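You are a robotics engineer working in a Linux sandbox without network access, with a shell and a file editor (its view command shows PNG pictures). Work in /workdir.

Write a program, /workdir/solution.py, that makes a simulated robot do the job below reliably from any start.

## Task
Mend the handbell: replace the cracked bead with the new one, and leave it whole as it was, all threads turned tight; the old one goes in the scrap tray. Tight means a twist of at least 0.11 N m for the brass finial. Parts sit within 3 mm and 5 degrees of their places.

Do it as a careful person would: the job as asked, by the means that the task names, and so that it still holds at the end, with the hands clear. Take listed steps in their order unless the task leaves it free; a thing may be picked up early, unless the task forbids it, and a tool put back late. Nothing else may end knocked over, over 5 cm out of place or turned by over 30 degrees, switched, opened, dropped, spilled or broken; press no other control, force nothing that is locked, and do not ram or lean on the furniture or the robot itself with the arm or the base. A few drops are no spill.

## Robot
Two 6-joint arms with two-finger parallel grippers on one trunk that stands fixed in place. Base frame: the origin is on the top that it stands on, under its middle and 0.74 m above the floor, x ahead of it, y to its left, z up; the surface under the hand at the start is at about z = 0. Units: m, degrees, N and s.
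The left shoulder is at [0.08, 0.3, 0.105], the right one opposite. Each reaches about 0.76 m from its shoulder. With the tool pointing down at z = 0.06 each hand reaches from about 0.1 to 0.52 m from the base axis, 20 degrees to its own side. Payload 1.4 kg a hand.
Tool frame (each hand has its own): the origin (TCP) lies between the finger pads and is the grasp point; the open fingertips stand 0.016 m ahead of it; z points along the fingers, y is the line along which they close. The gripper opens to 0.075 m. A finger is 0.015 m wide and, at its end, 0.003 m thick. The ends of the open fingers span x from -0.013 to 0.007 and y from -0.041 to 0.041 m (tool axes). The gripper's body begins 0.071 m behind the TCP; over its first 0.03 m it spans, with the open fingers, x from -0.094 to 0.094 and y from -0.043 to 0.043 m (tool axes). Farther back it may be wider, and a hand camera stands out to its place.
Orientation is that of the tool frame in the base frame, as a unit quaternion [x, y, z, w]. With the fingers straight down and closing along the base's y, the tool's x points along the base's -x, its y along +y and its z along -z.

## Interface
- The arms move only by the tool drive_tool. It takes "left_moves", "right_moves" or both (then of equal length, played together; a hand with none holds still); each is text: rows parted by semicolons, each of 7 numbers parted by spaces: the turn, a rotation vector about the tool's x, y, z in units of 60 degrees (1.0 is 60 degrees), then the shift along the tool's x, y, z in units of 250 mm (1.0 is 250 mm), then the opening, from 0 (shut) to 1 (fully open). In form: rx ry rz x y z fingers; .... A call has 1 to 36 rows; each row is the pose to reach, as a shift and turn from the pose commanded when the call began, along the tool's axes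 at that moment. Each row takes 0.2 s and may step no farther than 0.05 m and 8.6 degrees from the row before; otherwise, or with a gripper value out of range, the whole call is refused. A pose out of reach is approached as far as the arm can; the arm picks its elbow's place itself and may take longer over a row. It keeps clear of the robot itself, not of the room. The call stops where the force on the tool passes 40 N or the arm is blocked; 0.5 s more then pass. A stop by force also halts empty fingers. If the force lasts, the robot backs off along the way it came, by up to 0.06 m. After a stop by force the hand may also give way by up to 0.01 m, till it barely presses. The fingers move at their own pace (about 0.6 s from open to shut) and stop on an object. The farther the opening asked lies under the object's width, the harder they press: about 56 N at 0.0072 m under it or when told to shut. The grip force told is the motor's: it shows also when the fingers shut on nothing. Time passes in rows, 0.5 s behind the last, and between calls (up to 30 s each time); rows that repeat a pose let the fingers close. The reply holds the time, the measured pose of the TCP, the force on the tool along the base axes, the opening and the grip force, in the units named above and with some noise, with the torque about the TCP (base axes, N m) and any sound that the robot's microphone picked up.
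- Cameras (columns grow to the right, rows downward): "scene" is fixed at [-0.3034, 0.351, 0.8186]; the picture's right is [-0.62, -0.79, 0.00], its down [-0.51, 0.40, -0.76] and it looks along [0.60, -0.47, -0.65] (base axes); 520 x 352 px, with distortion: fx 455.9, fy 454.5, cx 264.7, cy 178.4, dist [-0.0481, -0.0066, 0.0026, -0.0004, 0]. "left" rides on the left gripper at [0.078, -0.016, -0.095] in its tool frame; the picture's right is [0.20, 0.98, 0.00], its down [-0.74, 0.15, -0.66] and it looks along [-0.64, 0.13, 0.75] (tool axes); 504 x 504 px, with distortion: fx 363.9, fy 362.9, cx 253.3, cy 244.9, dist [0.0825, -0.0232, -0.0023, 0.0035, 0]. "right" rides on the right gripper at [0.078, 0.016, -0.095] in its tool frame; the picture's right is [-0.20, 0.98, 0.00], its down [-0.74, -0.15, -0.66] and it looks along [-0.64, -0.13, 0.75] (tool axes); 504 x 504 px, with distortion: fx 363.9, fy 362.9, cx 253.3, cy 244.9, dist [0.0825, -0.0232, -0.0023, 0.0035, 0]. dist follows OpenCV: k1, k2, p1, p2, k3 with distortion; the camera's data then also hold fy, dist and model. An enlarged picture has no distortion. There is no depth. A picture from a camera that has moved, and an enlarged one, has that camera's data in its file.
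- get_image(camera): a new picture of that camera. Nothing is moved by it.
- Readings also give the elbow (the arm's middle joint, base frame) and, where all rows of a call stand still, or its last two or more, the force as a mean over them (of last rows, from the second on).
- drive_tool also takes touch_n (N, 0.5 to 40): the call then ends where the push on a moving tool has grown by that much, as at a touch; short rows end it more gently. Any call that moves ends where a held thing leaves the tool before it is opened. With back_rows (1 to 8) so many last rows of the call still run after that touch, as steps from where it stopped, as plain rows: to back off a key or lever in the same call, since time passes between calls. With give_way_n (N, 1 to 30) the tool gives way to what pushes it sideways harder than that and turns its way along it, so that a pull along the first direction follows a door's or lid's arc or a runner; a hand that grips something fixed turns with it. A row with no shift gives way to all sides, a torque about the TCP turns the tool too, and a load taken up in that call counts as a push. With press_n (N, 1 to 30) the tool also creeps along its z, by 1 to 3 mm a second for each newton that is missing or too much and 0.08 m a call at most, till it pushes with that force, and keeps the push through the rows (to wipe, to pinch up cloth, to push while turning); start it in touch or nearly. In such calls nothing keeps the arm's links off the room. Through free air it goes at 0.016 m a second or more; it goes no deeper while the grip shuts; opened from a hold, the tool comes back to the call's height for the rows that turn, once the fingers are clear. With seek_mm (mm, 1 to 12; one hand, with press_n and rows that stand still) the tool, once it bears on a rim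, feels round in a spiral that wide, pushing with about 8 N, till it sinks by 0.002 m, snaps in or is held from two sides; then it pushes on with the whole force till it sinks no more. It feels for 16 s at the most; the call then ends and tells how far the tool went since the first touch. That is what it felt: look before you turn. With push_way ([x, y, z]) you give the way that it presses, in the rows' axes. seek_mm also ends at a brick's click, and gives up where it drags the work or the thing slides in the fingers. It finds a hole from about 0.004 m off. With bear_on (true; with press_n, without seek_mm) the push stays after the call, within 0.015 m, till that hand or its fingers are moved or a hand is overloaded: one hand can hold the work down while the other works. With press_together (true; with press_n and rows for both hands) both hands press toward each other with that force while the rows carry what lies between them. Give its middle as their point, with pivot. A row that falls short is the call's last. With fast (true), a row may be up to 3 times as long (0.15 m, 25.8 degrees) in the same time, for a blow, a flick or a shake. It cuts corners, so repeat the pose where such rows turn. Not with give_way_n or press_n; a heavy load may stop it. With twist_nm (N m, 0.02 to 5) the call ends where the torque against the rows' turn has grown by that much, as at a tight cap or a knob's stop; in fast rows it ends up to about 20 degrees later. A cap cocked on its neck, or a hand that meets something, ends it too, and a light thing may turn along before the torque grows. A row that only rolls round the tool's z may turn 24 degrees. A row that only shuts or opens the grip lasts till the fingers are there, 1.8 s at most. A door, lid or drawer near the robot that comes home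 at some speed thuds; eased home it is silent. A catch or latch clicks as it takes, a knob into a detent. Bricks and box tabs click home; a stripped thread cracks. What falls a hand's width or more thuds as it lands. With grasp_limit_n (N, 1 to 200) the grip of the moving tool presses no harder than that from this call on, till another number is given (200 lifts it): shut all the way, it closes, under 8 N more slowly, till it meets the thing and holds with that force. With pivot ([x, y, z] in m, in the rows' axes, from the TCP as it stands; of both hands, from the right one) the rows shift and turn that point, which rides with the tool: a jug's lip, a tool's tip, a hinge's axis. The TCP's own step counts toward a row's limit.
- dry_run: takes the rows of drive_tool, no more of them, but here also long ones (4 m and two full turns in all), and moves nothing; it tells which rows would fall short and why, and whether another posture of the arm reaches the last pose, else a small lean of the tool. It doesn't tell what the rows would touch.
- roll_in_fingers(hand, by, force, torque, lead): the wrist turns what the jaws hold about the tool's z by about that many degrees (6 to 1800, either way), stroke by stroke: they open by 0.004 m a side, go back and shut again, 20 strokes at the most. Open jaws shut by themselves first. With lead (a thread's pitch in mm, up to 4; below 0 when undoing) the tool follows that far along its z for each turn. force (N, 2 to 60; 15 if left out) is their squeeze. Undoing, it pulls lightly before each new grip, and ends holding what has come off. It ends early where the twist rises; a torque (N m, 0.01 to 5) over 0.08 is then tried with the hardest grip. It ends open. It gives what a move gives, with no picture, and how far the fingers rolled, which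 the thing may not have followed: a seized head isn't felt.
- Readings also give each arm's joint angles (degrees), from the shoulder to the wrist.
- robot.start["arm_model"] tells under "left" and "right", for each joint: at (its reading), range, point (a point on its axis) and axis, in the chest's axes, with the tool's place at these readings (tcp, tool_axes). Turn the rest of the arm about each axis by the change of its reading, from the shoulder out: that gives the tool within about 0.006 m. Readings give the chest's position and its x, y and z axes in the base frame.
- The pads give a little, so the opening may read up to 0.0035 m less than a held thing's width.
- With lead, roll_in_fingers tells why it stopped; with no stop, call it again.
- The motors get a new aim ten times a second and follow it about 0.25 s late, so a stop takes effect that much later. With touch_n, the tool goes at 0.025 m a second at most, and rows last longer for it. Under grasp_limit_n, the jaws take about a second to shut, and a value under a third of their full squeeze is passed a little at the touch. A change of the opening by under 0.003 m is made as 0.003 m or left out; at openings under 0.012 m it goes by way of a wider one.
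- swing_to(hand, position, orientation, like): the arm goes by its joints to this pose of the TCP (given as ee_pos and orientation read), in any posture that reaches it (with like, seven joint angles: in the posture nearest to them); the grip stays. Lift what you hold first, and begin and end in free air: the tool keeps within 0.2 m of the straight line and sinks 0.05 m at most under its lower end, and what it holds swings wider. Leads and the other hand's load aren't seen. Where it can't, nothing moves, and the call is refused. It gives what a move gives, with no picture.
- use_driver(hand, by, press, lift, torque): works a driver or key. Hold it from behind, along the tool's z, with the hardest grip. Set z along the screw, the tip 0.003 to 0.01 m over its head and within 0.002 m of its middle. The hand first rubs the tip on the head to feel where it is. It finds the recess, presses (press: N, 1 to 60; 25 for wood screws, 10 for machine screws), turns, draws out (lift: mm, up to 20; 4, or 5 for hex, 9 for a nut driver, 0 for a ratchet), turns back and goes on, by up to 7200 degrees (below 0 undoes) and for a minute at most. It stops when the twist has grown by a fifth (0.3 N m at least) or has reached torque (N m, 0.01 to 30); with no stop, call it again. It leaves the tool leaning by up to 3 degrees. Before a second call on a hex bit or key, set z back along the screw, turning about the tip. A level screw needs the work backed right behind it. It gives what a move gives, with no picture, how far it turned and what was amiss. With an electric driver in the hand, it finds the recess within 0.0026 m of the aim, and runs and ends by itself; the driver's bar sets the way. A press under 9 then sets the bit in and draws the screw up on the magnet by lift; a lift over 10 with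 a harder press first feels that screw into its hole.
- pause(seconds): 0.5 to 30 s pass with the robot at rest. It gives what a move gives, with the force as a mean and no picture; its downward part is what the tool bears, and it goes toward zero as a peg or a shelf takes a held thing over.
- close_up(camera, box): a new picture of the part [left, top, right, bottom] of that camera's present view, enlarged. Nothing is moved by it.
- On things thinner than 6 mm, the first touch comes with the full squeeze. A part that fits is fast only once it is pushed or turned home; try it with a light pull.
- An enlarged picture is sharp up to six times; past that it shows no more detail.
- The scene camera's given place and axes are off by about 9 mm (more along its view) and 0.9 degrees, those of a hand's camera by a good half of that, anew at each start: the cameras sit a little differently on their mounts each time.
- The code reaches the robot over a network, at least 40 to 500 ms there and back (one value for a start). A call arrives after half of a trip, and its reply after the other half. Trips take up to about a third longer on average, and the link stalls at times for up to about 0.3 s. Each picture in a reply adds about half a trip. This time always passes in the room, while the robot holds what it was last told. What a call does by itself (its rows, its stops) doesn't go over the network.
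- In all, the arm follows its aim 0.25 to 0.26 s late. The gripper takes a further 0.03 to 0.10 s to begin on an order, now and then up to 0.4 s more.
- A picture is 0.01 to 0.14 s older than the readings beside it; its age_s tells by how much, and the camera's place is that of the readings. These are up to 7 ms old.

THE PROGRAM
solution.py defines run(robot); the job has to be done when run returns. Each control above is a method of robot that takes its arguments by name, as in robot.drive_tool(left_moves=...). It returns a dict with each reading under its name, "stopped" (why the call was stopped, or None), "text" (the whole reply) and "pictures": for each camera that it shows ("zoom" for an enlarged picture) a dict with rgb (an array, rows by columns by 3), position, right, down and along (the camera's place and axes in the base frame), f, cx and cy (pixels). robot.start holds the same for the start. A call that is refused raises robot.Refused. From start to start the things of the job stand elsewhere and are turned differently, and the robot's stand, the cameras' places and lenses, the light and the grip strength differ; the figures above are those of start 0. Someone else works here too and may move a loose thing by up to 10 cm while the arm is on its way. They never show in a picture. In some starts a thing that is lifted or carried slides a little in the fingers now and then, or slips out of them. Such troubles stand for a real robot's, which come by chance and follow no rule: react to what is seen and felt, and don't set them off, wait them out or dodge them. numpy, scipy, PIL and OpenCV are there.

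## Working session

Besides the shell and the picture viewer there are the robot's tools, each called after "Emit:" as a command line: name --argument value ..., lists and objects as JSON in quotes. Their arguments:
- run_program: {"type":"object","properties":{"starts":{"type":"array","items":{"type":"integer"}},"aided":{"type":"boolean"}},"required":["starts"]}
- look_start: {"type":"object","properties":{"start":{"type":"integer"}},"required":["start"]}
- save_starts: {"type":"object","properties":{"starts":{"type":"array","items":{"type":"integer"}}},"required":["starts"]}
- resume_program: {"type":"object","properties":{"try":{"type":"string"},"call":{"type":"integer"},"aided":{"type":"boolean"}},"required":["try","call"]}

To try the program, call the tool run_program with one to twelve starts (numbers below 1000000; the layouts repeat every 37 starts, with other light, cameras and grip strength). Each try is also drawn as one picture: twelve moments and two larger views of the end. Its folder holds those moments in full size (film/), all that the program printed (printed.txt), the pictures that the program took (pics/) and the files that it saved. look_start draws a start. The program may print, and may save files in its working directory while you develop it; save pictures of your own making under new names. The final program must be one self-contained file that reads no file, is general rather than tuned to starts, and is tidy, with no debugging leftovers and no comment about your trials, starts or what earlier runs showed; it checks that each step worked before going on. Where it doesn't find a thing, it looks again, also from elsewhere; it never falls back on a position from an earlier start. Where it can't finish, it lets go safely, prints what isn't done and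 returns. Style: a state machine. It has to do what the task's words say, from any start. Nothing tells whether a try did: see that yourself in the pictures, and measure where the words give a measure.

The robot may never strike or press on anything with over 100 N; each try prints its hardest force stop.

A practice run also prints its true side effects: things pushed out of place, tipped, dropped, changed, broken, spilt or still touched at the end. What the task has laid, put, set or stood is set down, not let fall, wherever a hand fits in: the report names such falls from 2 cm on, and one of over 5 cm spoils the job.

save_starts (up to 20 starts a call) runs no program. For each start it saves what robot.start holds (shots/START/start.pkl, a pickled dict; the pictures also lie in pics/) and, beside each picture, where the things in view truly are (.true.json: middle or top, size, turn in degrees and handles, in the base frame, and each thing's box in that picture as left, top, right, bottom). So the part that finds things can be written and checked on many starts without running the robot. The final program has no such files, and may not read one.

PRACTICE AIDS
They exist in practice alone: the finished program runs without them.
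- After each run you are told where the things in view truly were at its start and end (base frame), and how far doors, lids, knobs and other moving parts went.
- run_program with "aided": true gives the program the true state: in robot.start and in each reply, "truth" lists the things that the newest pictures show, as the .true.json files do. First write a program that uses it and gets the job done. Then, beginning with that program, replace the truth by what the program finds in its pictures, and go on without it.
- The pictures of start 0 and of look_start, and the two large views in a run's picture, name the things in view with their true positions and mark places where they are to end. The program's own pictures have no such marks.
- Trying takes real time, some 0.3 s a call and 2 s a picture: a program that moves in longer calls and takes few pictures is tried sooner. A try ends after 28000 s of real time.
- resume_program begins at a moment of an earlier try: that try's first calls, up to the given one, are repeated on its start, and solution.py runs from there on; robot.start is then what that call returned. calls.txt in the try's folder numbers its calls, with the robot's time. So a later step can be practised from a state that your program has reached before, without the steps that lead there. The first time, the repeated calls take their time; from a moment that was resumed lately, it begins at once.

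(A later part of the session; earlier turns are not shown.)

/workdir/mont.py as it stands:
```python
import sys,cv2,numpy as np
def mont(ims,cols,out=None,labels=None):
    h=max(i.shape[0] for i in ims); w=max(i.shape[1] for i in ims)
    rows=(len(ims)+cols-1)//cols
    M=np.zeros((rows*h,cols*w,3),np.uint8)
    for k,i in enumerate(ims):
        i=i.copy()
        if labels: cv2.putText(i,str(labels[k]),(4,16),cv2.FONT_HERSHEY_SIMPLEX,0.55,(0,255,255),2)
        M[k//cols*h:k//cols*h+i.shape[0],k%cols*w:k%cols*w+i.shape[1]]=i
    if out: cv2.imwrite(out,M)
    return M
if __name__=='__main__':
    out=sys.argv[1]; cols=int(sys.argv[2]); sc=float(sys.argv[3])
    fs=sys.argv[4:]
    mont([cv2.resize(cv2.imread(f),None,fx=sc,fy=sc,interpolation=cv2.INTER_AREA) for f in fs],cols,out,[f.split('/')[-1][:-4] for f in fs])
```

View /workdir/mB.png

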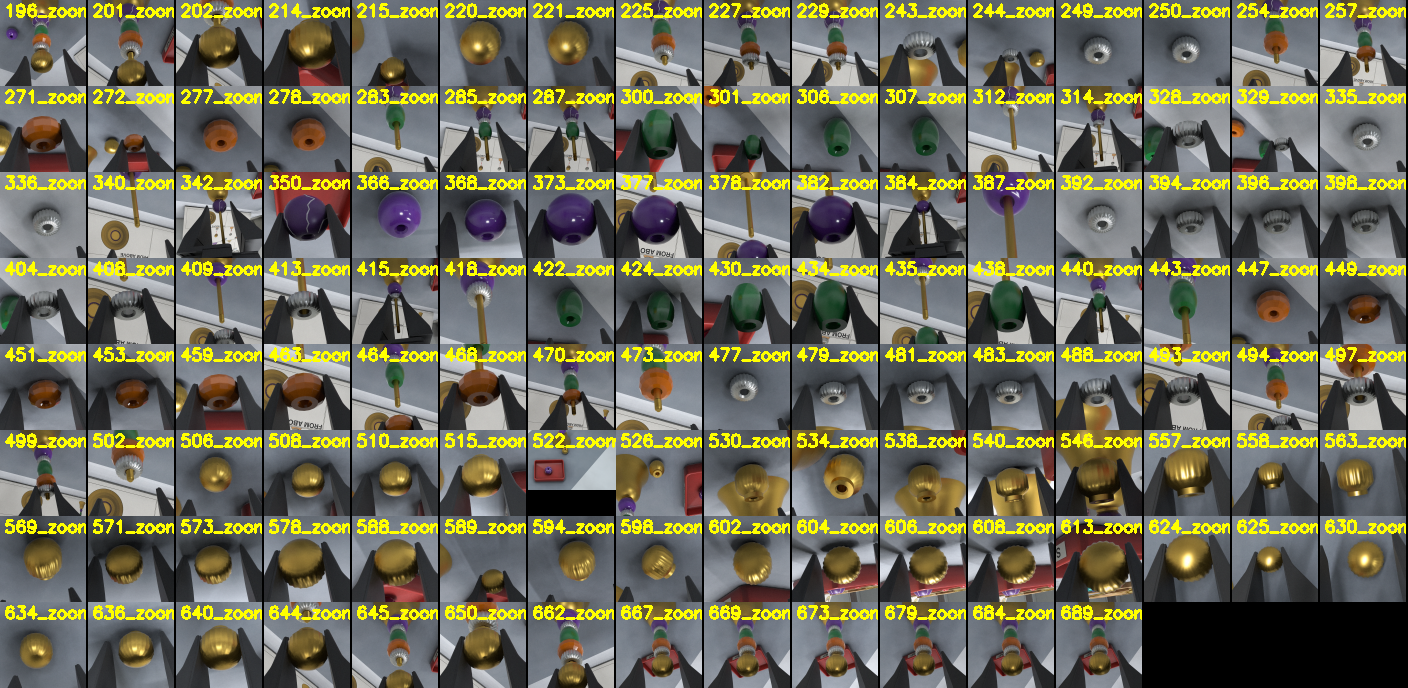

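Emit:
run_program --starts '[37020,37021,37022,37023,37025,37026,37029,37033,37034,37035,37036]'

```text
start 37020: the program ran to its end; ended at 1087 s after 706 calls; force stops 0; side effects: none; picture: runs/053_start37020/film.png
truly, at the start (base frame, m): brass bell middle [0.242, 0.015, 0.077], turned -87.0 degrees; new bead middle [0.209, -0.209, 0.012], turned -77.0 degrees; green barrel bead middle [0.242, 0.015, 0.108], turned -87.0 degrees; orange faceted bead middle [0.242, 0.015, 0.128], turned -87.0 degrees; brass finial middle [0.242, 0.015, 0.158], turned -87.0 degrees; cracked bead middle [0.242, 0.015, 0.074], turned -87.0 degrees; scrap top [0.122, -0.088, 0.004], turned -117.0 degrees; blue stone middle [0.27, 0.455, 0.008], turned -90.0 degrees; leaflet middle [0.446, -0.056, 0.133], turned -98.0 degrees; red stone middle [0.205, 0.455, 0.009], turned -90.0 degrees; red stone middle [0.14, 0.395, 0.009], turned -90.0 degrees; scrap tray middle [0.122, -0.088, 0.012], turned -117.0 degrees; white stone middle [0.14, 0.455, 0.007], turned -90.0 degrees; leaflet middle [0.494, 0.64, 0.133], turned -90.0 degrees; gilt collar middle [0.233, 0.64, 0.019], turned -90.0 degrees
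truly, at the end (base frame, m): brass bell middle [0.232, -0.005, 0.077], turned -89.0 degrees; new bead middle [0.232, -0.005, 0.074], turned -18.0 degrees; green barrel bead middle [0.232, -0.006, 0.108], turned -95.0 degrees; orange faceted bead middle [0.232, -0.006, 0.128], turned -92.0 degrees; silver fluted bead middle [0.232, -0.005, 0.141], turned -98.0 degrees; brass finial middle [0.232, -0.006, 0.158], turned -50.0 degrees; cracked bead middle [0.133, -0.081, 0.016], turned -76.0 degrees; scrap top [0.122, -0.088, 0.004], turned -117.0 degrees; blue stone middle [0.27, 0.455, 0.008], turned -90.0 degrees; red stone middle [0.205, 0.455, 0.009], turned -90.0 degrees; red stone middle [0.14, 0.395, 0.009], turned -90.0 degrees; leaflet middle [0.446, -0.056, 0.133], turned -98.0 degrees; pink bead stock jar middle [0.53, -0.46, 0.054], turned -81.0 degrees; white stone middle [0.14, 0.455, 0.007], turned -90.0 degrees; scrap tray middle [0.122, -0.088, 0.012], turned -117.0 degrees; leaflet middle [0.494, 0.64, 0.133], turned -90.0 degrees
Recovering: the green bead is not where it was.
The bell is mended. The finial was turned tight with 0.21 N m.

start 37021: the program ran to its end; ended at 819 s after 555 calls; force stops 0; side effects: none; picture: runs/053_start37021/film.png
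truly, at the start (base frame, m): brass bell middle [0.137, -0.087, 0.077], turned -67.0 degrees; new bead middle [0.225, -0.13, 0.012], turned -121.0 degrees; silver fluted bead middle [0.137, -0.087, 0.091], turned -67.0 degrees; green barrel bead middle [0.137, -0.087, 0.108], turned -67.0 degrees; orange faceted bead middle [0.137, -0.087, 0.128], turned -67.0 degrees; silver fluted bead middle [0.137, -0.087, 0.141], turned -67.0 degrees; brass finial middle [0.137, -0.087, 0.158], turned -67.0 degrees; cracked bead middle [0.137, -0.087, 0.074], turned -67.0 degrees; scrap top [0.36, 0.009, 0.004], turned -149.0 degrees; teal stone middle [0.32, 0.445, 0.009], turned -90.0 degrees; pink bead stock jar middle [0.58, -0.41, 0.054], turned -81.0 degrees; white stone middle [0.255, 0.445, 0.007], turned -90.0 degrees; blue stone middle [0.32, 0.505, 0.008], turned -90.0 degrees; red stone middle [0.255, 0.505, 0.009], turned -90.0 degrees; leaflet middle [0.55, -0.062, 0.133], turned -90.0 degrees; red stone middle [0.19, 0.445, 0.009], turned -90.0 degrees
truly, at the end (base frame, m): brass bell middle [0.136, -0.091, 0.077], turned -72.0 degrees; new bead middle [0.136, -0.091, 0.074], turned -104.0 degrees; silver fluted bead middle [0.136, -0.091, 0.091], turned -75.0 degrees; green barrel bead middle [0.136, -0.091, 0.108], turned -74.0 degrees; orange faceted bead middle [0.136, -0.091, 0.128], turned -76.0 degrees; silver fluted bead middle [0.136, -0.091, 0.141], turned -75.0 degrees; brass finial middle [0.136, -0.091, 0.158], turned -27.0 degrees; cracked bead middle [0.377, 0.046, 0.016], turned 45.0 degrees; scrap top [0.36, 0.009, 0.004], turned -149.0 degrees; teal stone middle [0.32, 0.445, 0.009], turned -90.0 degrees; white stone middle [0.255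, 0.445, 0.007], turned -90.0 degrees; blue stone middle [0.32, 0.505, 0.008], turned -90.0 degrees; red stone middle [0.255, 0.505, 0.009], turned -90.0 degrees; red stone middle [0.19, 0.445, 0.009], turned -90.0 degrees; scrap tray middle [0.36, 0.009, 0.012], turned -149.0 degrees; white stone middle [0.19, 0.505, 0.007], turned -90.0 degrees
The bell is mended. The finial was turned tight with 0.24 N m.

start 37022: the program ran to its end; ended at 895 s after 578 calls; force stops 0; side effects: none; picture: runs/053_start37022/film.png
truly, at the start (base frame, m): brass bell middle [0.124, -0.084, 0.077], turned -47.0 degrees; new bead middle [0.221, -0.116, 0.012], turned -90.0 degrees; green barrel bead middle [0.124, -0.084, 0.108], turned -47.0 degrees; orange faceted bead middle [0.124, -0.084, 0.128], turned -47.0 degrees; brass finial middle [0.124, -0.084, 0.158], turned -47.0 degrees; cracked bead middle [0.124, -0.084, 0.074], turned -47.0 degrees; scrap top [0.381, -0.071, 0.004], turned -95.0 degrees; teal stone middle [0.37, 0.345, 0.009], turned -90.0 degrees; white stone middle [0.305, 0.345, 0.007], turned -90.0 degrees; blue stone middle [0.37, 0.405, 0.008], turned -90.0 degrees; red stone middle [0.305, 0.405, 0.009], turned -90.0 degrees; red stone middle [0.24, 0.345, 0.009], turned -90.0 degrees; white stone middle [0.24, 0.405, 0.007], turned -90.0 degrees; scrap tray middle [0.381, -0.071, 0.012], turned -95.0 degrees; leaflet middle [0.587, -0.035, 0.133], turned -89.0 degrees; pink bead stock jar middle [0.63, -0.51, 0.054], turned -81.0 degrees
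truly, at the end (base frame, m): brass bell middle [0.12, -0.088, 0.077], turned -48.0 degrees; new bead middle [0.12, -0.088, 0.074], turned -66.0 degrees; green barrel bead middle [0.12, -0.088, 0.108], turned -50.0 degrees; orange faceted bead middle [0.12, -0.088, 0.128], turned -51.0 degrees; silver fluted bead middle [0.12, -0.088, 0.141], turned -51.0 degrees; brass finial middle [0.12, -0.088, 0.158], turned 6.0 degrees; cracked bead middle [0.381, -0.07, 0.016], turned -85.0 degrees; scrap top [0.381, -0.071, 0.004], turned -95.0 degrees; teal stone middle [0.37, 0.345, 0.009], turned -90.0 degrees; white stone middle [0.305, 0.345, 0.007], turned -90.0 degrees; blue stone middle [0.37, 0.405, 0.008], turned -90.0 degrees; red stone middle [0.305, 0.405, 0.009], turned -90.0 degrees; red stone middle [0.24, 0.345, 0.009], turned -90.0 degrees; white stone middle [0.24, 0.405, 0.007], turned -90.0 degrees; scrap tray middle [0.381, -0.071, 0.012], turned -95.0 degrees; gilt collar middle [0.333, 0.59, 0.019], turned -90.0 degrees
The bell is mended. The finial was turned tight with 0.21 N m.

start 37023: the program ran to its end; ended at 837 s after 616 calls; force stops 0; side effects: none; picture: runs/053_start37023/film.png
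truly, at the start (base frame, m): brass bell middle [0.332, -0.199, 0.077], turned -163.0 degrees; new bead middle [0.327, -0.27, 0.012], turned -113.0 degrees; silver fluted bead middle [0.332, -0.199, 0.091], turned -163.0 degrees; green barrel bead middle [0.332, -0.199, 0.108], turned -163.0 degrees; orange faceted bead middle [0.332, -0.199, 0.128], turned -163.0 degrees; silver fluted bead middle [0.332, -0.199, 0.141], turned -163.0 degrees; brass finial middle [0.332, -0.199, 0.158], turned -163.0 degrees; cracked bead middle [0.332, -0.199, 0.074], turned -163.0 degrees; scrap top [0.351, -0.031, 0.004], turned 34.0 degrees; teal stone middle [0.37, 0.345, 0.009], turned -90.0 degrees; blue stone middle [0.37, 0.405, 0.008], turned -90.0 degrees; red stone middle [0.305, 0.405, 0.009], turned -90.0 degrees; leaflet middle [0.576, -0.158, 0.133], turned -91.0 degrees; scrap tray middle [0.351, -0.031, 0.012], turned 34.0 degrees; pink bead stock jar middle [0.63, -0.51, 0.054], turned -81.0 degrees; leaflet middle [0.594, 0.59, 0.133], turned -90.0 degrees
truly, at the end (base frame, m): brass bell middle [0.327, -0.2, 0.077], turned -166.0 degrees; new bead middle [0.327, -0.2, 0.074], turned -104.0 degrees; silver fluted bead middle [0.327, -0.2, 0.091], turned -162.0 degrees; green barrel bead middle [0.327, -0.2, 0.108], turned -170.0 degrees; orange faceted bead middle [0.327, -0.2, 0.128], turned -171.0 degrees; silver fluted bead middle [0.327, -0.2, 0.141], turned -166.0 degrees; brass finial middle [0.327, -0.2, 0.158], turned -122.0 degrees; cracked bead middle [0.356, -0.028, 0.016], turned -137.0 degrees; scrap top [0.351, -0.031, 0.004], turned 34.0 degrees; teal stone middle [0.37, 0.345, 0.009], turned -90.0 degrees; blue stone middle [0.37,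 0.405, 0.008], turned -90.0 degrees; red stone middle [0.305, 0.405, 0.009], turned -90.0 degrees; leaflet middle [0.576, -0.158, 0.133], turned -91.0 degrees; scrap tray middle [0.351, -0.031, 0.012], turned 34.0 degrees; leaflet middle [0.594, 0.59, 0.133], turned -90.0 degrees; pink bead stock jar middle [0.63, -0.51, 0.054], turned -81.0 degrees
Recovering: the right arm was stopped (stopped in row 8 (right hand): the held thing left the tool; the commanded pose is now the measured one).
The bell is mended. The finial was turned tight with 0.25 N m.

start 37025: the program ran to its end; ended at 898 s after 638 calls; force stops 0; side effects: none; picture: runs/053_start37025/film.png
truly, at the start (base frame, m): brass bell middle [0.189, 0.015, 0.077], turned -83.0 degrees; new bead middle [0.293, -0.111, 0.012], turned -92.0 degrees; silver fluted bead middle [0.189, 0.015, 0.091], turned -83.0 degrees; green barrel bead middle [0.189, 0.015, 0.108], turned -83.0 degrees; orange faceted bead middle [0.189, 0.015, 0.128], turned -83.0 degrees; silver fluted bead middle [0.189, 0.015, 0.141], turned -83.0 degrees; brass finial middle [0.189, 0.015, 0.158], turned -83.0 degrees; cracked bead middle [0.189, 0.015, 0.074], turned -83.0 degrees; scrap top [0.426, 0.081, 0.004], turned 24.0 degrees; teal stone middle [0.42, 0.445, 0.009], turned -90.0 degrees; white stone middle [0.355, 0.445, 0.007], turned -90.0 degrees; scrap tray middle [0.426, 0.081, 0.012], turned 24.0 degrees; pink bead stock jar middle [0.68, -0.41, 0.054], turned -81.0 degrees; leaflet middle [0.628, 0.014, 0.133], turned -90.0 degrees
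truly, at the end (base frame, m): brass bell middle [0.189, 0.001, 0.077], turned -91.0 degrees; new bead middle [0.189, 0.001, 0.074], turned -39.0 degrees; silver fluted bead middle [0.189, 0.001, 0.091], turned -81.0 degrees; green barrel bead middle [0.189, 0.001, 0.108], turned -84.0 degrees; orange faceted bead middle [0.189, 0.001, 0.128], turned -88.0 degrees; silver fluted bead middle [0.189, 0.001, 0.141], turned -91.0 degrees; brass finial middle [0.189, 0.001, 0.158], turned 175.0 degrees; cracked bead middle [0.425, 0.078, 0.016], turned -104.0 degrees; scrap top [0.426, 0.081, 0.004], turned 23.0 degrees; teal stone middle [0.42, 0.445, 0.009], turned -90.0 degrees; white stone middle [0.355, 0.445, 0.007], turned -90.0 degrees; scrap tray middle [0.426, 0.081, 0.012], turned 23.0 degrees; leaflet middle [0.628, 0.014, 0.133], turned -90.0 degrees; pink bead stock jar middle [0.68, -0.41, 0.054], turned -81.0 degrees
Recovering: the new bead is not where it was.
Recovering: the right arm was stopped (stopped in row 5 (right hand): the held thing left the tool; the commanded pose is now the measured one).
The bell is mended. The finial was turned tight with 0.22 N m.

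start 37026: the program ran to its end; ended at 942 s after 576 calls; force stops 0; side effects: none; picture: runs/053_start37026/film.png
truly, at the start (base frame, m): brass bell middle [0.151, -0.116, 0.077], turned -75.0 degrees; new bead middle [0.247, -0.254, 0.012], turned -70.0 degrees; green barrel bead middle [0.151, -0.116, 0.108], turned -75.0 degrees; orange faceted bead middle [0.151, -0.116, 0.128], turned -75.0 degrees; brass finial middle [0.151, -0.116, 0.158], turned -75.0 degrees; cracked bead middle [0.151, -0.116, 0.074], turned -75.0 degrees; scrap top [0.24, 0.06, 0.004], turned -90.0 degrees; teal stone middle [0.27, 0.295, 0.009], turned -90.0 degrees; blue stone middle [0.27, 0.355, 0.008], turned -90.0 degrees; leaflet middle [0.447, -0.122, 0.133], turned -101.0 degrees; white stone middle [0.205, 0.295, 0.007], turned -90.0 degrees; red stone middle [0.205, 0.355, 0.009], turned -90.0 degrees; leaflet middle [0.499, 0.54, 0.133], turned -89.0 degrees; red stone middle [0.14, 0.295, 0.009], turned -90.0 degrees; white stone middle [0.14, 0.355, 0.007], turned -90.0 degrees; scrap tray middle [0.24, 0.06, 0.012], turned -90.0 degrees
truly, at the end (base frame, m): brass bell middle [0.15, -0.12, 0.077], turned -80.0 degrees; new bead middle [0.15, -0.12, 0.074], turned -8.0 degrees; green barrel bead middle [0.15, -0.12, 0.108], turned -82.0 degrees; orange faceted bead middle [0.149, -0.12, 0.128], turned -83.0 degrees; silver fluted bead middle [0.149, -0.12, 0.141], turned -83.0 degrees; brass finial middle [0.15, -0.12, 0.158], turned -31.0 degrees; cracked bead middle [0.242, 0.065, 0.016], turned -77.0 degrees; scrap top [0.24, 0.06, 0.004], turned -90.0 degrees; teal stone middle [0.27, 0.295, 0.009], turned -90.0 degrees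; blue stone middle [0.27, 0.355, 0.008], turned -90.0 degrees; white stone middle [0.205, 0.295, 0.007], turned -90.0 degrees; red stone middle [0.205, 0.355, 0.009], turned -90.0 degrees; leaflet middle [0.447, -0.122, 0.133], turned -101.0 degrees; leaflet middle [0.499, 0.54, 0.133], turned -89.0 degrees; red stone middle [0.14, 0.295, 0.009], turned -90.0 degrees; white stone middle [0.14, 0.355, 0.007], turned -90.0 degrees
The bell is mended. The finial was turned tight with 0.20 N m.

start 37029: the program ran to its end; ended at 908 s after 592 calls; force stops 0; side effects: none; picture: runs/053_start37029/film.png
truly, at the start (base frame, m): brass bell middle [0.229, -0.119, 0.077], turned -77.0 degrees; new bead middle [0.278, -0.205, 0.012], turned -58.0 degrees; green barrel bead middle [0.229, -0.119, 0.108], turned -77.0 degrees; orange faceted bead middle [0.229, -0.119, 0.128], turned -77.0 degrees; brass finial middle [0.229, -0.119, 0.158], turned -77.0 degrees; cracked bead middle [0.229, -0.119, 0.074], turned -77.0 degrees; scrap top [0.334, 0.02, 0.004], turned 3.0 degrees; teal stone middle [0.32, 0.395, 0.009], turned -90.0 degrees; pink bead stock jar middle [0.58, -0.46, 0.054], turned -81.0 degrees; scrap tray middle [0.334, 0.02, 0.012], turned 3.0 degrees; leaflet middle [0.534, 0.003, 0.133], turned -85.0 degrees; leaflet middle [0.544, 0.64, 0.133], turned -90.0 degrees
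truly, at the end (base frame, m): brass bell middle [0.223, -0.122, 0.077], turned -81.0 degrees; new bead middle [0.223, -0.122, 0.074], turned -37.0 degrees; green barrel bead middle [0.223, -0.122, 0.108], turned -79.0 degrees; orange faceted bead middle [0.223, -0.122, 0.128], turned -78.0 degrees; silver fluted bead middle [0.223, -0.122, 0.141], turned -85.0 degrees; brass finial middle [0.223, -0.122, 0.158], turned -24.0 degrees; cracked bead middle [0.336, 0.022, 0.016], turned -75.0 degrees; scrap top [0.334, 0.02, 0.004], turned 3.0 degrees; teal stone middle [0.32, 0.395, 0.009], turned -90.0 degrees; scrap tray middle [0.334, 0.02, 0.012], turned 3.0 degrees; leaflet middle [0.534, 0.003, 0.133], turned -85.0 degrees; pink bead stock jar middle [0.58, -0.46, 0.054], turned -81.0 degrees; leaflet middle [0.544, 0.64, 0.133], turned -90.0 degrees
The bell is mended. The finial was turned tight with 0.22 N m.

start 37033: the program ran to its end; ended at 762 s after 556 calls; force stops 0; side effects: none; picture: runs/053_start37033/film.png
truly, at the start (base frame, m): brass bell middle [0.138, -0.105, 0.077], turned -92.0 degrees; new bead middle [0.216, -0.196, 0.012], turned -112.0 degrees; silver fluted bead middle [0.138, -0.105, 0.091], turned -92.0 degrees; green barrel bead middle [0.138, -0.105, 0.108], turned -92.0 degrees; orange faceted bead middle [0.138, -0.105, 0.128], turned -92.0 degrees; silver fluted bead middle [0.138, -0.105, 0.141], turned -92.0 degrees; brass finial middle [0.138, -0.105, 0.158], turned -92.0 degrees; cracked bead middle [0.138, -0.105, 0.074], turned -92.0 degrees; scrap top [0.332, -0.024, 0.004], turned -31.0 degrees; teal stone middle [0.42, 0.345, 0.009], turned -90.0 degrees; white stone middle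 [0.355, 0.345, 0.007], turned -90.0 degrees; blue stone middle [0.42, 0.405, 0.008], turned -90.0 degrees; red stone middle [0.355, 0.405, 0.009], turned -90.0 degrees; leaflet middle [0.619, -0.141, 0.133], turned -83.0 degrees; scrap tray middle [0.332, -0.024, 0.012], turned -31.0 degrees; pink bead stock jar middle [0.68, -0.51, 0.054], turned -81.0 degrees
truly, at the end (base frame, m): brass bell middle [0.134, -0.103, 0.077], turned -94.0 degrees; new bead middle [0.134, -0.103, 0.074], turned -65.0 degrees; silver fluted bead middle [0.134, -0.103, 0.091], turned -92.0 degrees; green barrel bead middle [0.134, -0.103, 0.108], turned -95.0 degrees; orange faceted bead middle [0.134, -0.103, 0.128], turned -96.0 degrees; silver fluted bead middle [0.134, -0.103, 0.141], turned -102.0 degrees; brass finial middle [0.134, -0.103, 0.158], turned -46.0 degrees; cracked bead middle [0.336, -0.028, 0.016], turned -117.0 degrees; scrap top [0.332, -0.024, 0.004], turned -31.0 degrees; teal stone middle [0.42, 0.345, 0.009], turned -90.0 degrees; white stone middle [0.355, 0.345, 0.007], turned -90.0 degrees; blue stone middle [0.42, 0.405, 0.008], turned -90.0 degrees; red stone middle [0.355, 0.405, 0.009], turned -90.0 degrees; scrap tray middle [0.332, -0.024, 0.012], turned -31.0 degrees; leaflet middle [0.619, -0.141, 0.133], turned -83.0 degrees; leaflet middle [0.644, 0.59, 0.133], turned -90.0 degrees
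The bell is mended. The finial was turned tight with 0.21 N m.

start 37034: the program ran to its end; ended at 771 s after 592 calls; force stops 0; side effects: none; picture: runs/053_start37034/film.png
truly, at the start (base frame, m): brass bell middle [0.309, -0.148, 0.077], turned -47.0 degrees; new bead middle [0.399, -0.174, 0.012], turned -72.0 degrees; silver fluted bead middle [0.309, -0.148, 0.091], turned -47.0 degrees; green barrel bead middle [0.309, -0.148, 0.108], turned -47.0 degrees; orange faceted bead middle [0.309, -0.148, 0.128], turned -47.0 degrees; silver fluted bead middle [0.309, -0.148, 0.141], turned -47.0 degrees; brass finial middle [0.309, -0.148, 0.158], turned -47.0 degrees; cracked bead middle [0.309, -0.148, 0.074], turned -47.0 degrees; scrap top [0.42, 0.008, 0.004], turned -19.0 degrees; teal stone middle [0.42, 0.395, 0.009], turned -90.0 degrees; white stone middle [0.355, 0.395, 0.007], turned -90.0 degrees; blue stone middle [0.42, 0.455, 0.008], turned -90.0 degrees; leaflet middle [0.623, -0.148, 0.133], turned -84.0 degrees; scrap tray middle [0.42, 0.008, 0.012], turned -19.0 degrees; pink bead stock jar middle [0.68, -0.46, 0.054], turned -81.0 degrees; leaflet middle [0.644, 0.64, 0.133], turned -90.0 degrees
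truly, at the end (base frame, m): brass bell middle [0.3, -0.154, 0.077], turned -48.0 degrees; new bead middle [0.3, -0.154, 0.074], turned -64.0 degrees; silver fluted bead middle [0.3, -0.153, 0.091], turned -49.0 degrees; green barrel bead middle [0.3, -0.154, 0.108], turned -50.0 degrees; orange faceted bead middle [0.3, -0.154, 0.128], turned -50.0 degrees; silver fluted bead middle [0.3, -0.154, 0.141], turned -53.0 degrees; brass finial middle [0.3, -0.154, 0.158], turned 9.0 degrees; cracked bead middle [0.423, 0.008, 0.016], turned -40.0 degrees; scrap top [0.42, 0.008, 0.004], turned -19.0 degrees; teal stone middle [0.42, 0.395, 0.009], turned -90.0 degrees; white stone middle [0.355, 0.395, 0.007], turned -90.0 degrees; blue stone middle [0.42, 0.455, 0.008], turned -90.0 degrees; scrap tray middle [0.42, 0.008, 0.012], turned -19.0 degrees; leaflet middle [0.623, -0.148, 0.133], turned -84.0 degrees; leaflet middle [0.644, 0.64, 0.133], turned -90.0 degrees; pink bead stock jar middle [0.68, -0.46, 0.054], turned -81.0 degrees
The bell is mended. The finial was turned tight with 0.21 N m.

start 37035: the program ran to its end; ended at 866 s after 587 calls; force stops 0; side effects: none; picture: runs/053_start37035/film.png
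truly, at the start (base frame, m): brass bell middle [0.319, -0.315, 0.077], turned -29.0 degrees; new bead middle [0.403, -0.317, 0.012], turned -73.0 degrees; silver fluted bead middle [0.319, -0.315, 0.091], turned -29.0 degrees; green barrel bead middle [0.319, -0.315, 0.108], turned -29.0 degrees; orange faceted bead middle [0.319, -0.315, 0.128], turned -29.0 degrees; silver fluted bead middle [0.32, -0.315, 0.141], turned -29.0 degrees; brass finial middle [0.319, -0.315, 0.158], turned -29.0 degrees; cracked bead middle [0.319, -0.315, 0.074], turned -29.0 degrees; scrap top [0.397, -0.123, 0.004], turned 22.0 degrees; teal stone middle [0.42, 0.295, 0.009], turned -90.0 degrees; white stone middle [0.355, 0.295, 0.007], turned -90.0 degrees; blue stone middle [0.42, 0.355, 0.008], turned -90.0 degrees; red stone middle [0.355, 0.355, 0.009], turned -90.0 degrees; scrap tray middle [0.397, -0.123, 0.012], turned 22.0 degrees; gilt collar middle [0.383, 0.54, 0.019], turned -90.0 degrees; leaflet middle [0.61, -0.048, 0.133], turned -91.0 degrees
truly, at the end (base frame, m): brass bell middle [0.308, -0.313, 0.077], turned -34.0 degrees; new bead middle [0.308, -0.313, 0.074], turned -33.0 degrees; green barrel bead middle [0.308, -0.313, 0.108], turned -33.0 degrees; orange faceted bead middle [0.308, -0.313, 0.128], turned -41.0 degrees; silver fluted bead middle [0.308, -0.312, 0.141], turned -48.0 degrees; brass finial middle [0.308, -0.313, 0.158], turned -44.0 degrees; cracked bead middle [0.398, -0.123, 0.016], turned 2.0 degrees; scrap top [0.397, -0.123, 0.004], turned 22.0 degrees; teal stone middle [0.42, 0.295, 0.009], turned -90.0 degrees; white stone middle [0.355, 0.295, 0.007], turned -90.0 degrees; blue stone middle [0.42, 0.355, 0.008], turned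 -90.0 degrees; red stone middle [0.355, 0.355, 0.009], turned -90.0 degrees; scrap tray middle [0.397, -0.123, 0.012], turned 22.0 degrees; gilt collar middle [0.383, 0.54, 0.019], turned -90.0 degrees; leaflet middle [0.644, 0.54, 0.133], turned -90.0 degrees; leaflet middle [0.61, -0.048, 0.133], turned -91.0 degrees
The bell is mended. The finial was turned tight with 0.23 N m.

start 37036: the program ran to its end; ended at 845 s after 677 calls; force stops 0; side effects: none; picture: runs/053_start37036/film.png
truly, at the start (base frame, m): brass bell middle [0.285, -0.104, 0.077], turned -155.0 degrees; new bead middle [0.139, -0.231, 0.012], turned -121.0 degrees; silver fluted bead middle [0.285, -0.104, 0.091], turned -155.0 degrees; green barrel bead middle [0.285, -0.104, 0.108], turned -155.0 degrees; orange faceted bead middle [0.285, -0.104, 0.128], turned -155.0 degrees; silver fluted bead middle [0.285, -0.104, 0.141], turned -155.0 degrees; brass finial middle [0.285, -0.104, 0.158], turned -155.0 degrees; cracked bead middle [0.285, -0.104, 0.074], turned -155.0 degrees; scrap top [0.34, 0.06, 0.004], turned -90.0 degrees; teal stone middle [0.37, 0.295, 0.009], turned -90.0 degrees; blue stone middle [0.37, 0.355, 0.008], turned -90.0 degrees; scrap tray middle [0.34, 0.06, 0.012], turned -90.0 degrees; leaflet middle [0.551, -0.054, 0.133], turned -84.0 degrees; leaflet middle [0.594, 0.54, 0.133], turned -90.0 degrees; pink bead stock jar middle [0.63, -0.56, 0.054], turned -81.0 degrees
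truly, at the end (base frame, m): brass bell middle [0.28, -0.108, 0.077], turned -159.0 degrees; new bead middle [0.28, -0.108, 0.074], turned -96.0 degrees; silver fluted bead middle [0.28, -0.108, 0.091], turned -157.0 degrees; green barrel bead middle [0.28, -0.108, 0.108], turned -161.0 degrees; orange faceted bead middle [0.28, -0.108, 0.128], turned -158.0 degrees; silver fluted bead middle [0.28, -0.108, 0.141], turned -160.0 degrees; brass finial middle [0.28, -0.108, 0.158], turned -119.0 degrees; cracked bead middle [0.346, 0.061, 0.016], turned -144.0 degrees; scrap top [0.34, 0.06, 0.004], turned -90.0 degrees; teal stone middle [0.37, 0.295, 0.009], turned -90.0 degrees; blue stone middle [0.37, 0.355, 0.008], turned -90.0 degrees; scrap tray middle [0.34, 0.06, 0.012], turned -90.0 degrees; leaflet middle [0.594, 0.54, 0.133], turned -90.0 degrees; leaflet middle [0.551, -0.054, 0.133], turned -84.0 degrees; pink bead stock jar middle [0.63, -0.56, 0.054], turned -81.0 degrees
The bell is mended. The finial was turned tight with 0.23 N m.
```

```bash
cd /workdir && A=runs/053_start37023/pics && python mont.py mA.png 18 0.15 $(ls $A/*zoom.png | awk -F/ '{n=substr($NF,1,3)+0; if(n>195 && n<590) print}' | head -108) && A=runs/053_start37025/pics && python mont.py mB.png 18 0.15 $(ls $A/*zoom.png | awk -F/ '{n=substr($NF,1,3)+0; if(n>195 && n<620) print}' | head -108); cmp solution.py final_050.py && echo same; grep -n -i "truth\|open(\|pickle\|debug\|trial\|TODO\|imwrite" solution.py; grep -n "#" solution.py | grep -v -- "-----" | cut -c1-150
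```

```text
same
138:# Hue and its tolerance in degrees, and the least saturation.
530:GIVE = 0.3 * MM  # per newton
531:PRESS = 14  # N
533:# What the readings miss: six joint offsets, three sags per N m, the camera's shift and its turn.
564:    # Readings and true poses
606:    # Moving
702:    # Looking
715:    # Learning
776:FINGER_ROOM = 0.059  # how far behind the tool's origin the space between the fingers is free
892:# In N m beyond the twist that is felt while the finial runs free: it begins to bear, it is tight, it is well tight.
894:TURNING_PITCH = 10 * DEG  # keeps the wrist above the finial, so that a press does not tip the bell
895:PLAY = 0.014  # by how much the open fingers are wider than a part
898:YAWS = [0, -25, 25, -50, 50, -75, 75]  # degrees
901:# Yaw and pitch in degrees, and how far back from the bell and how high the tool stands, in mm.
952:# How far a guess may be off, as a covariance of its place and a spread of its tilt.
979:    # What is where
1044:    # Moving
1122:    # Looking
1277:    # Steps that several states share
1453:    # States
```

View /workdir/mA.png

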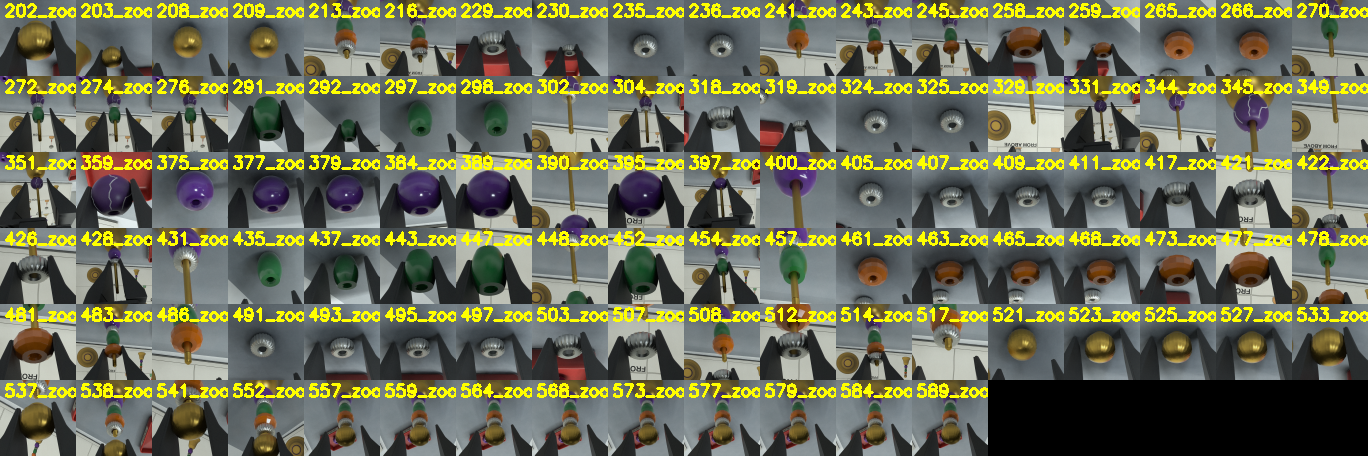

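View /workdir/mB.png

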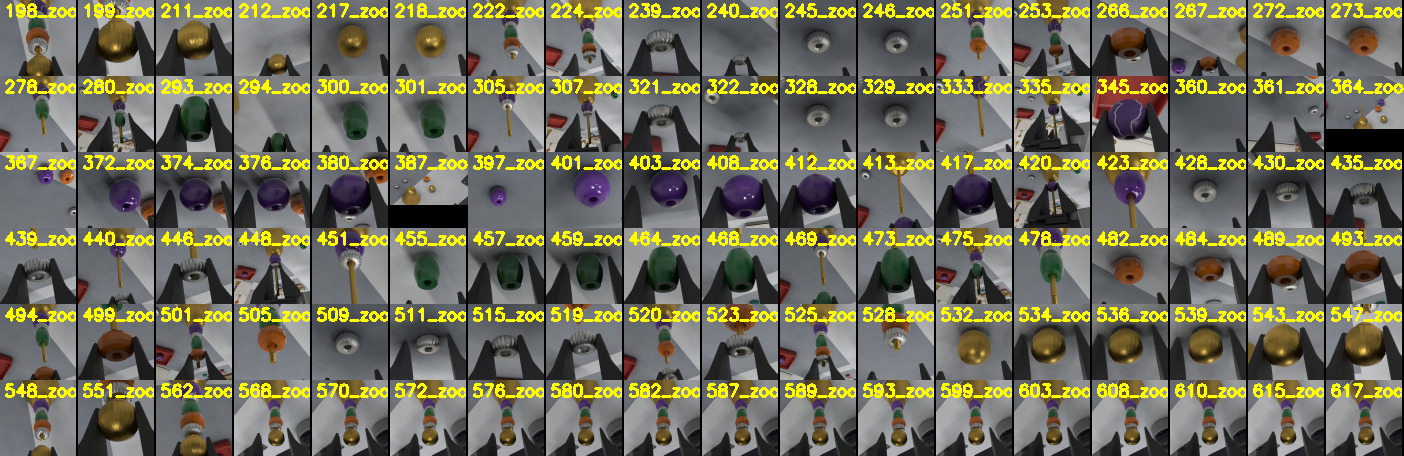

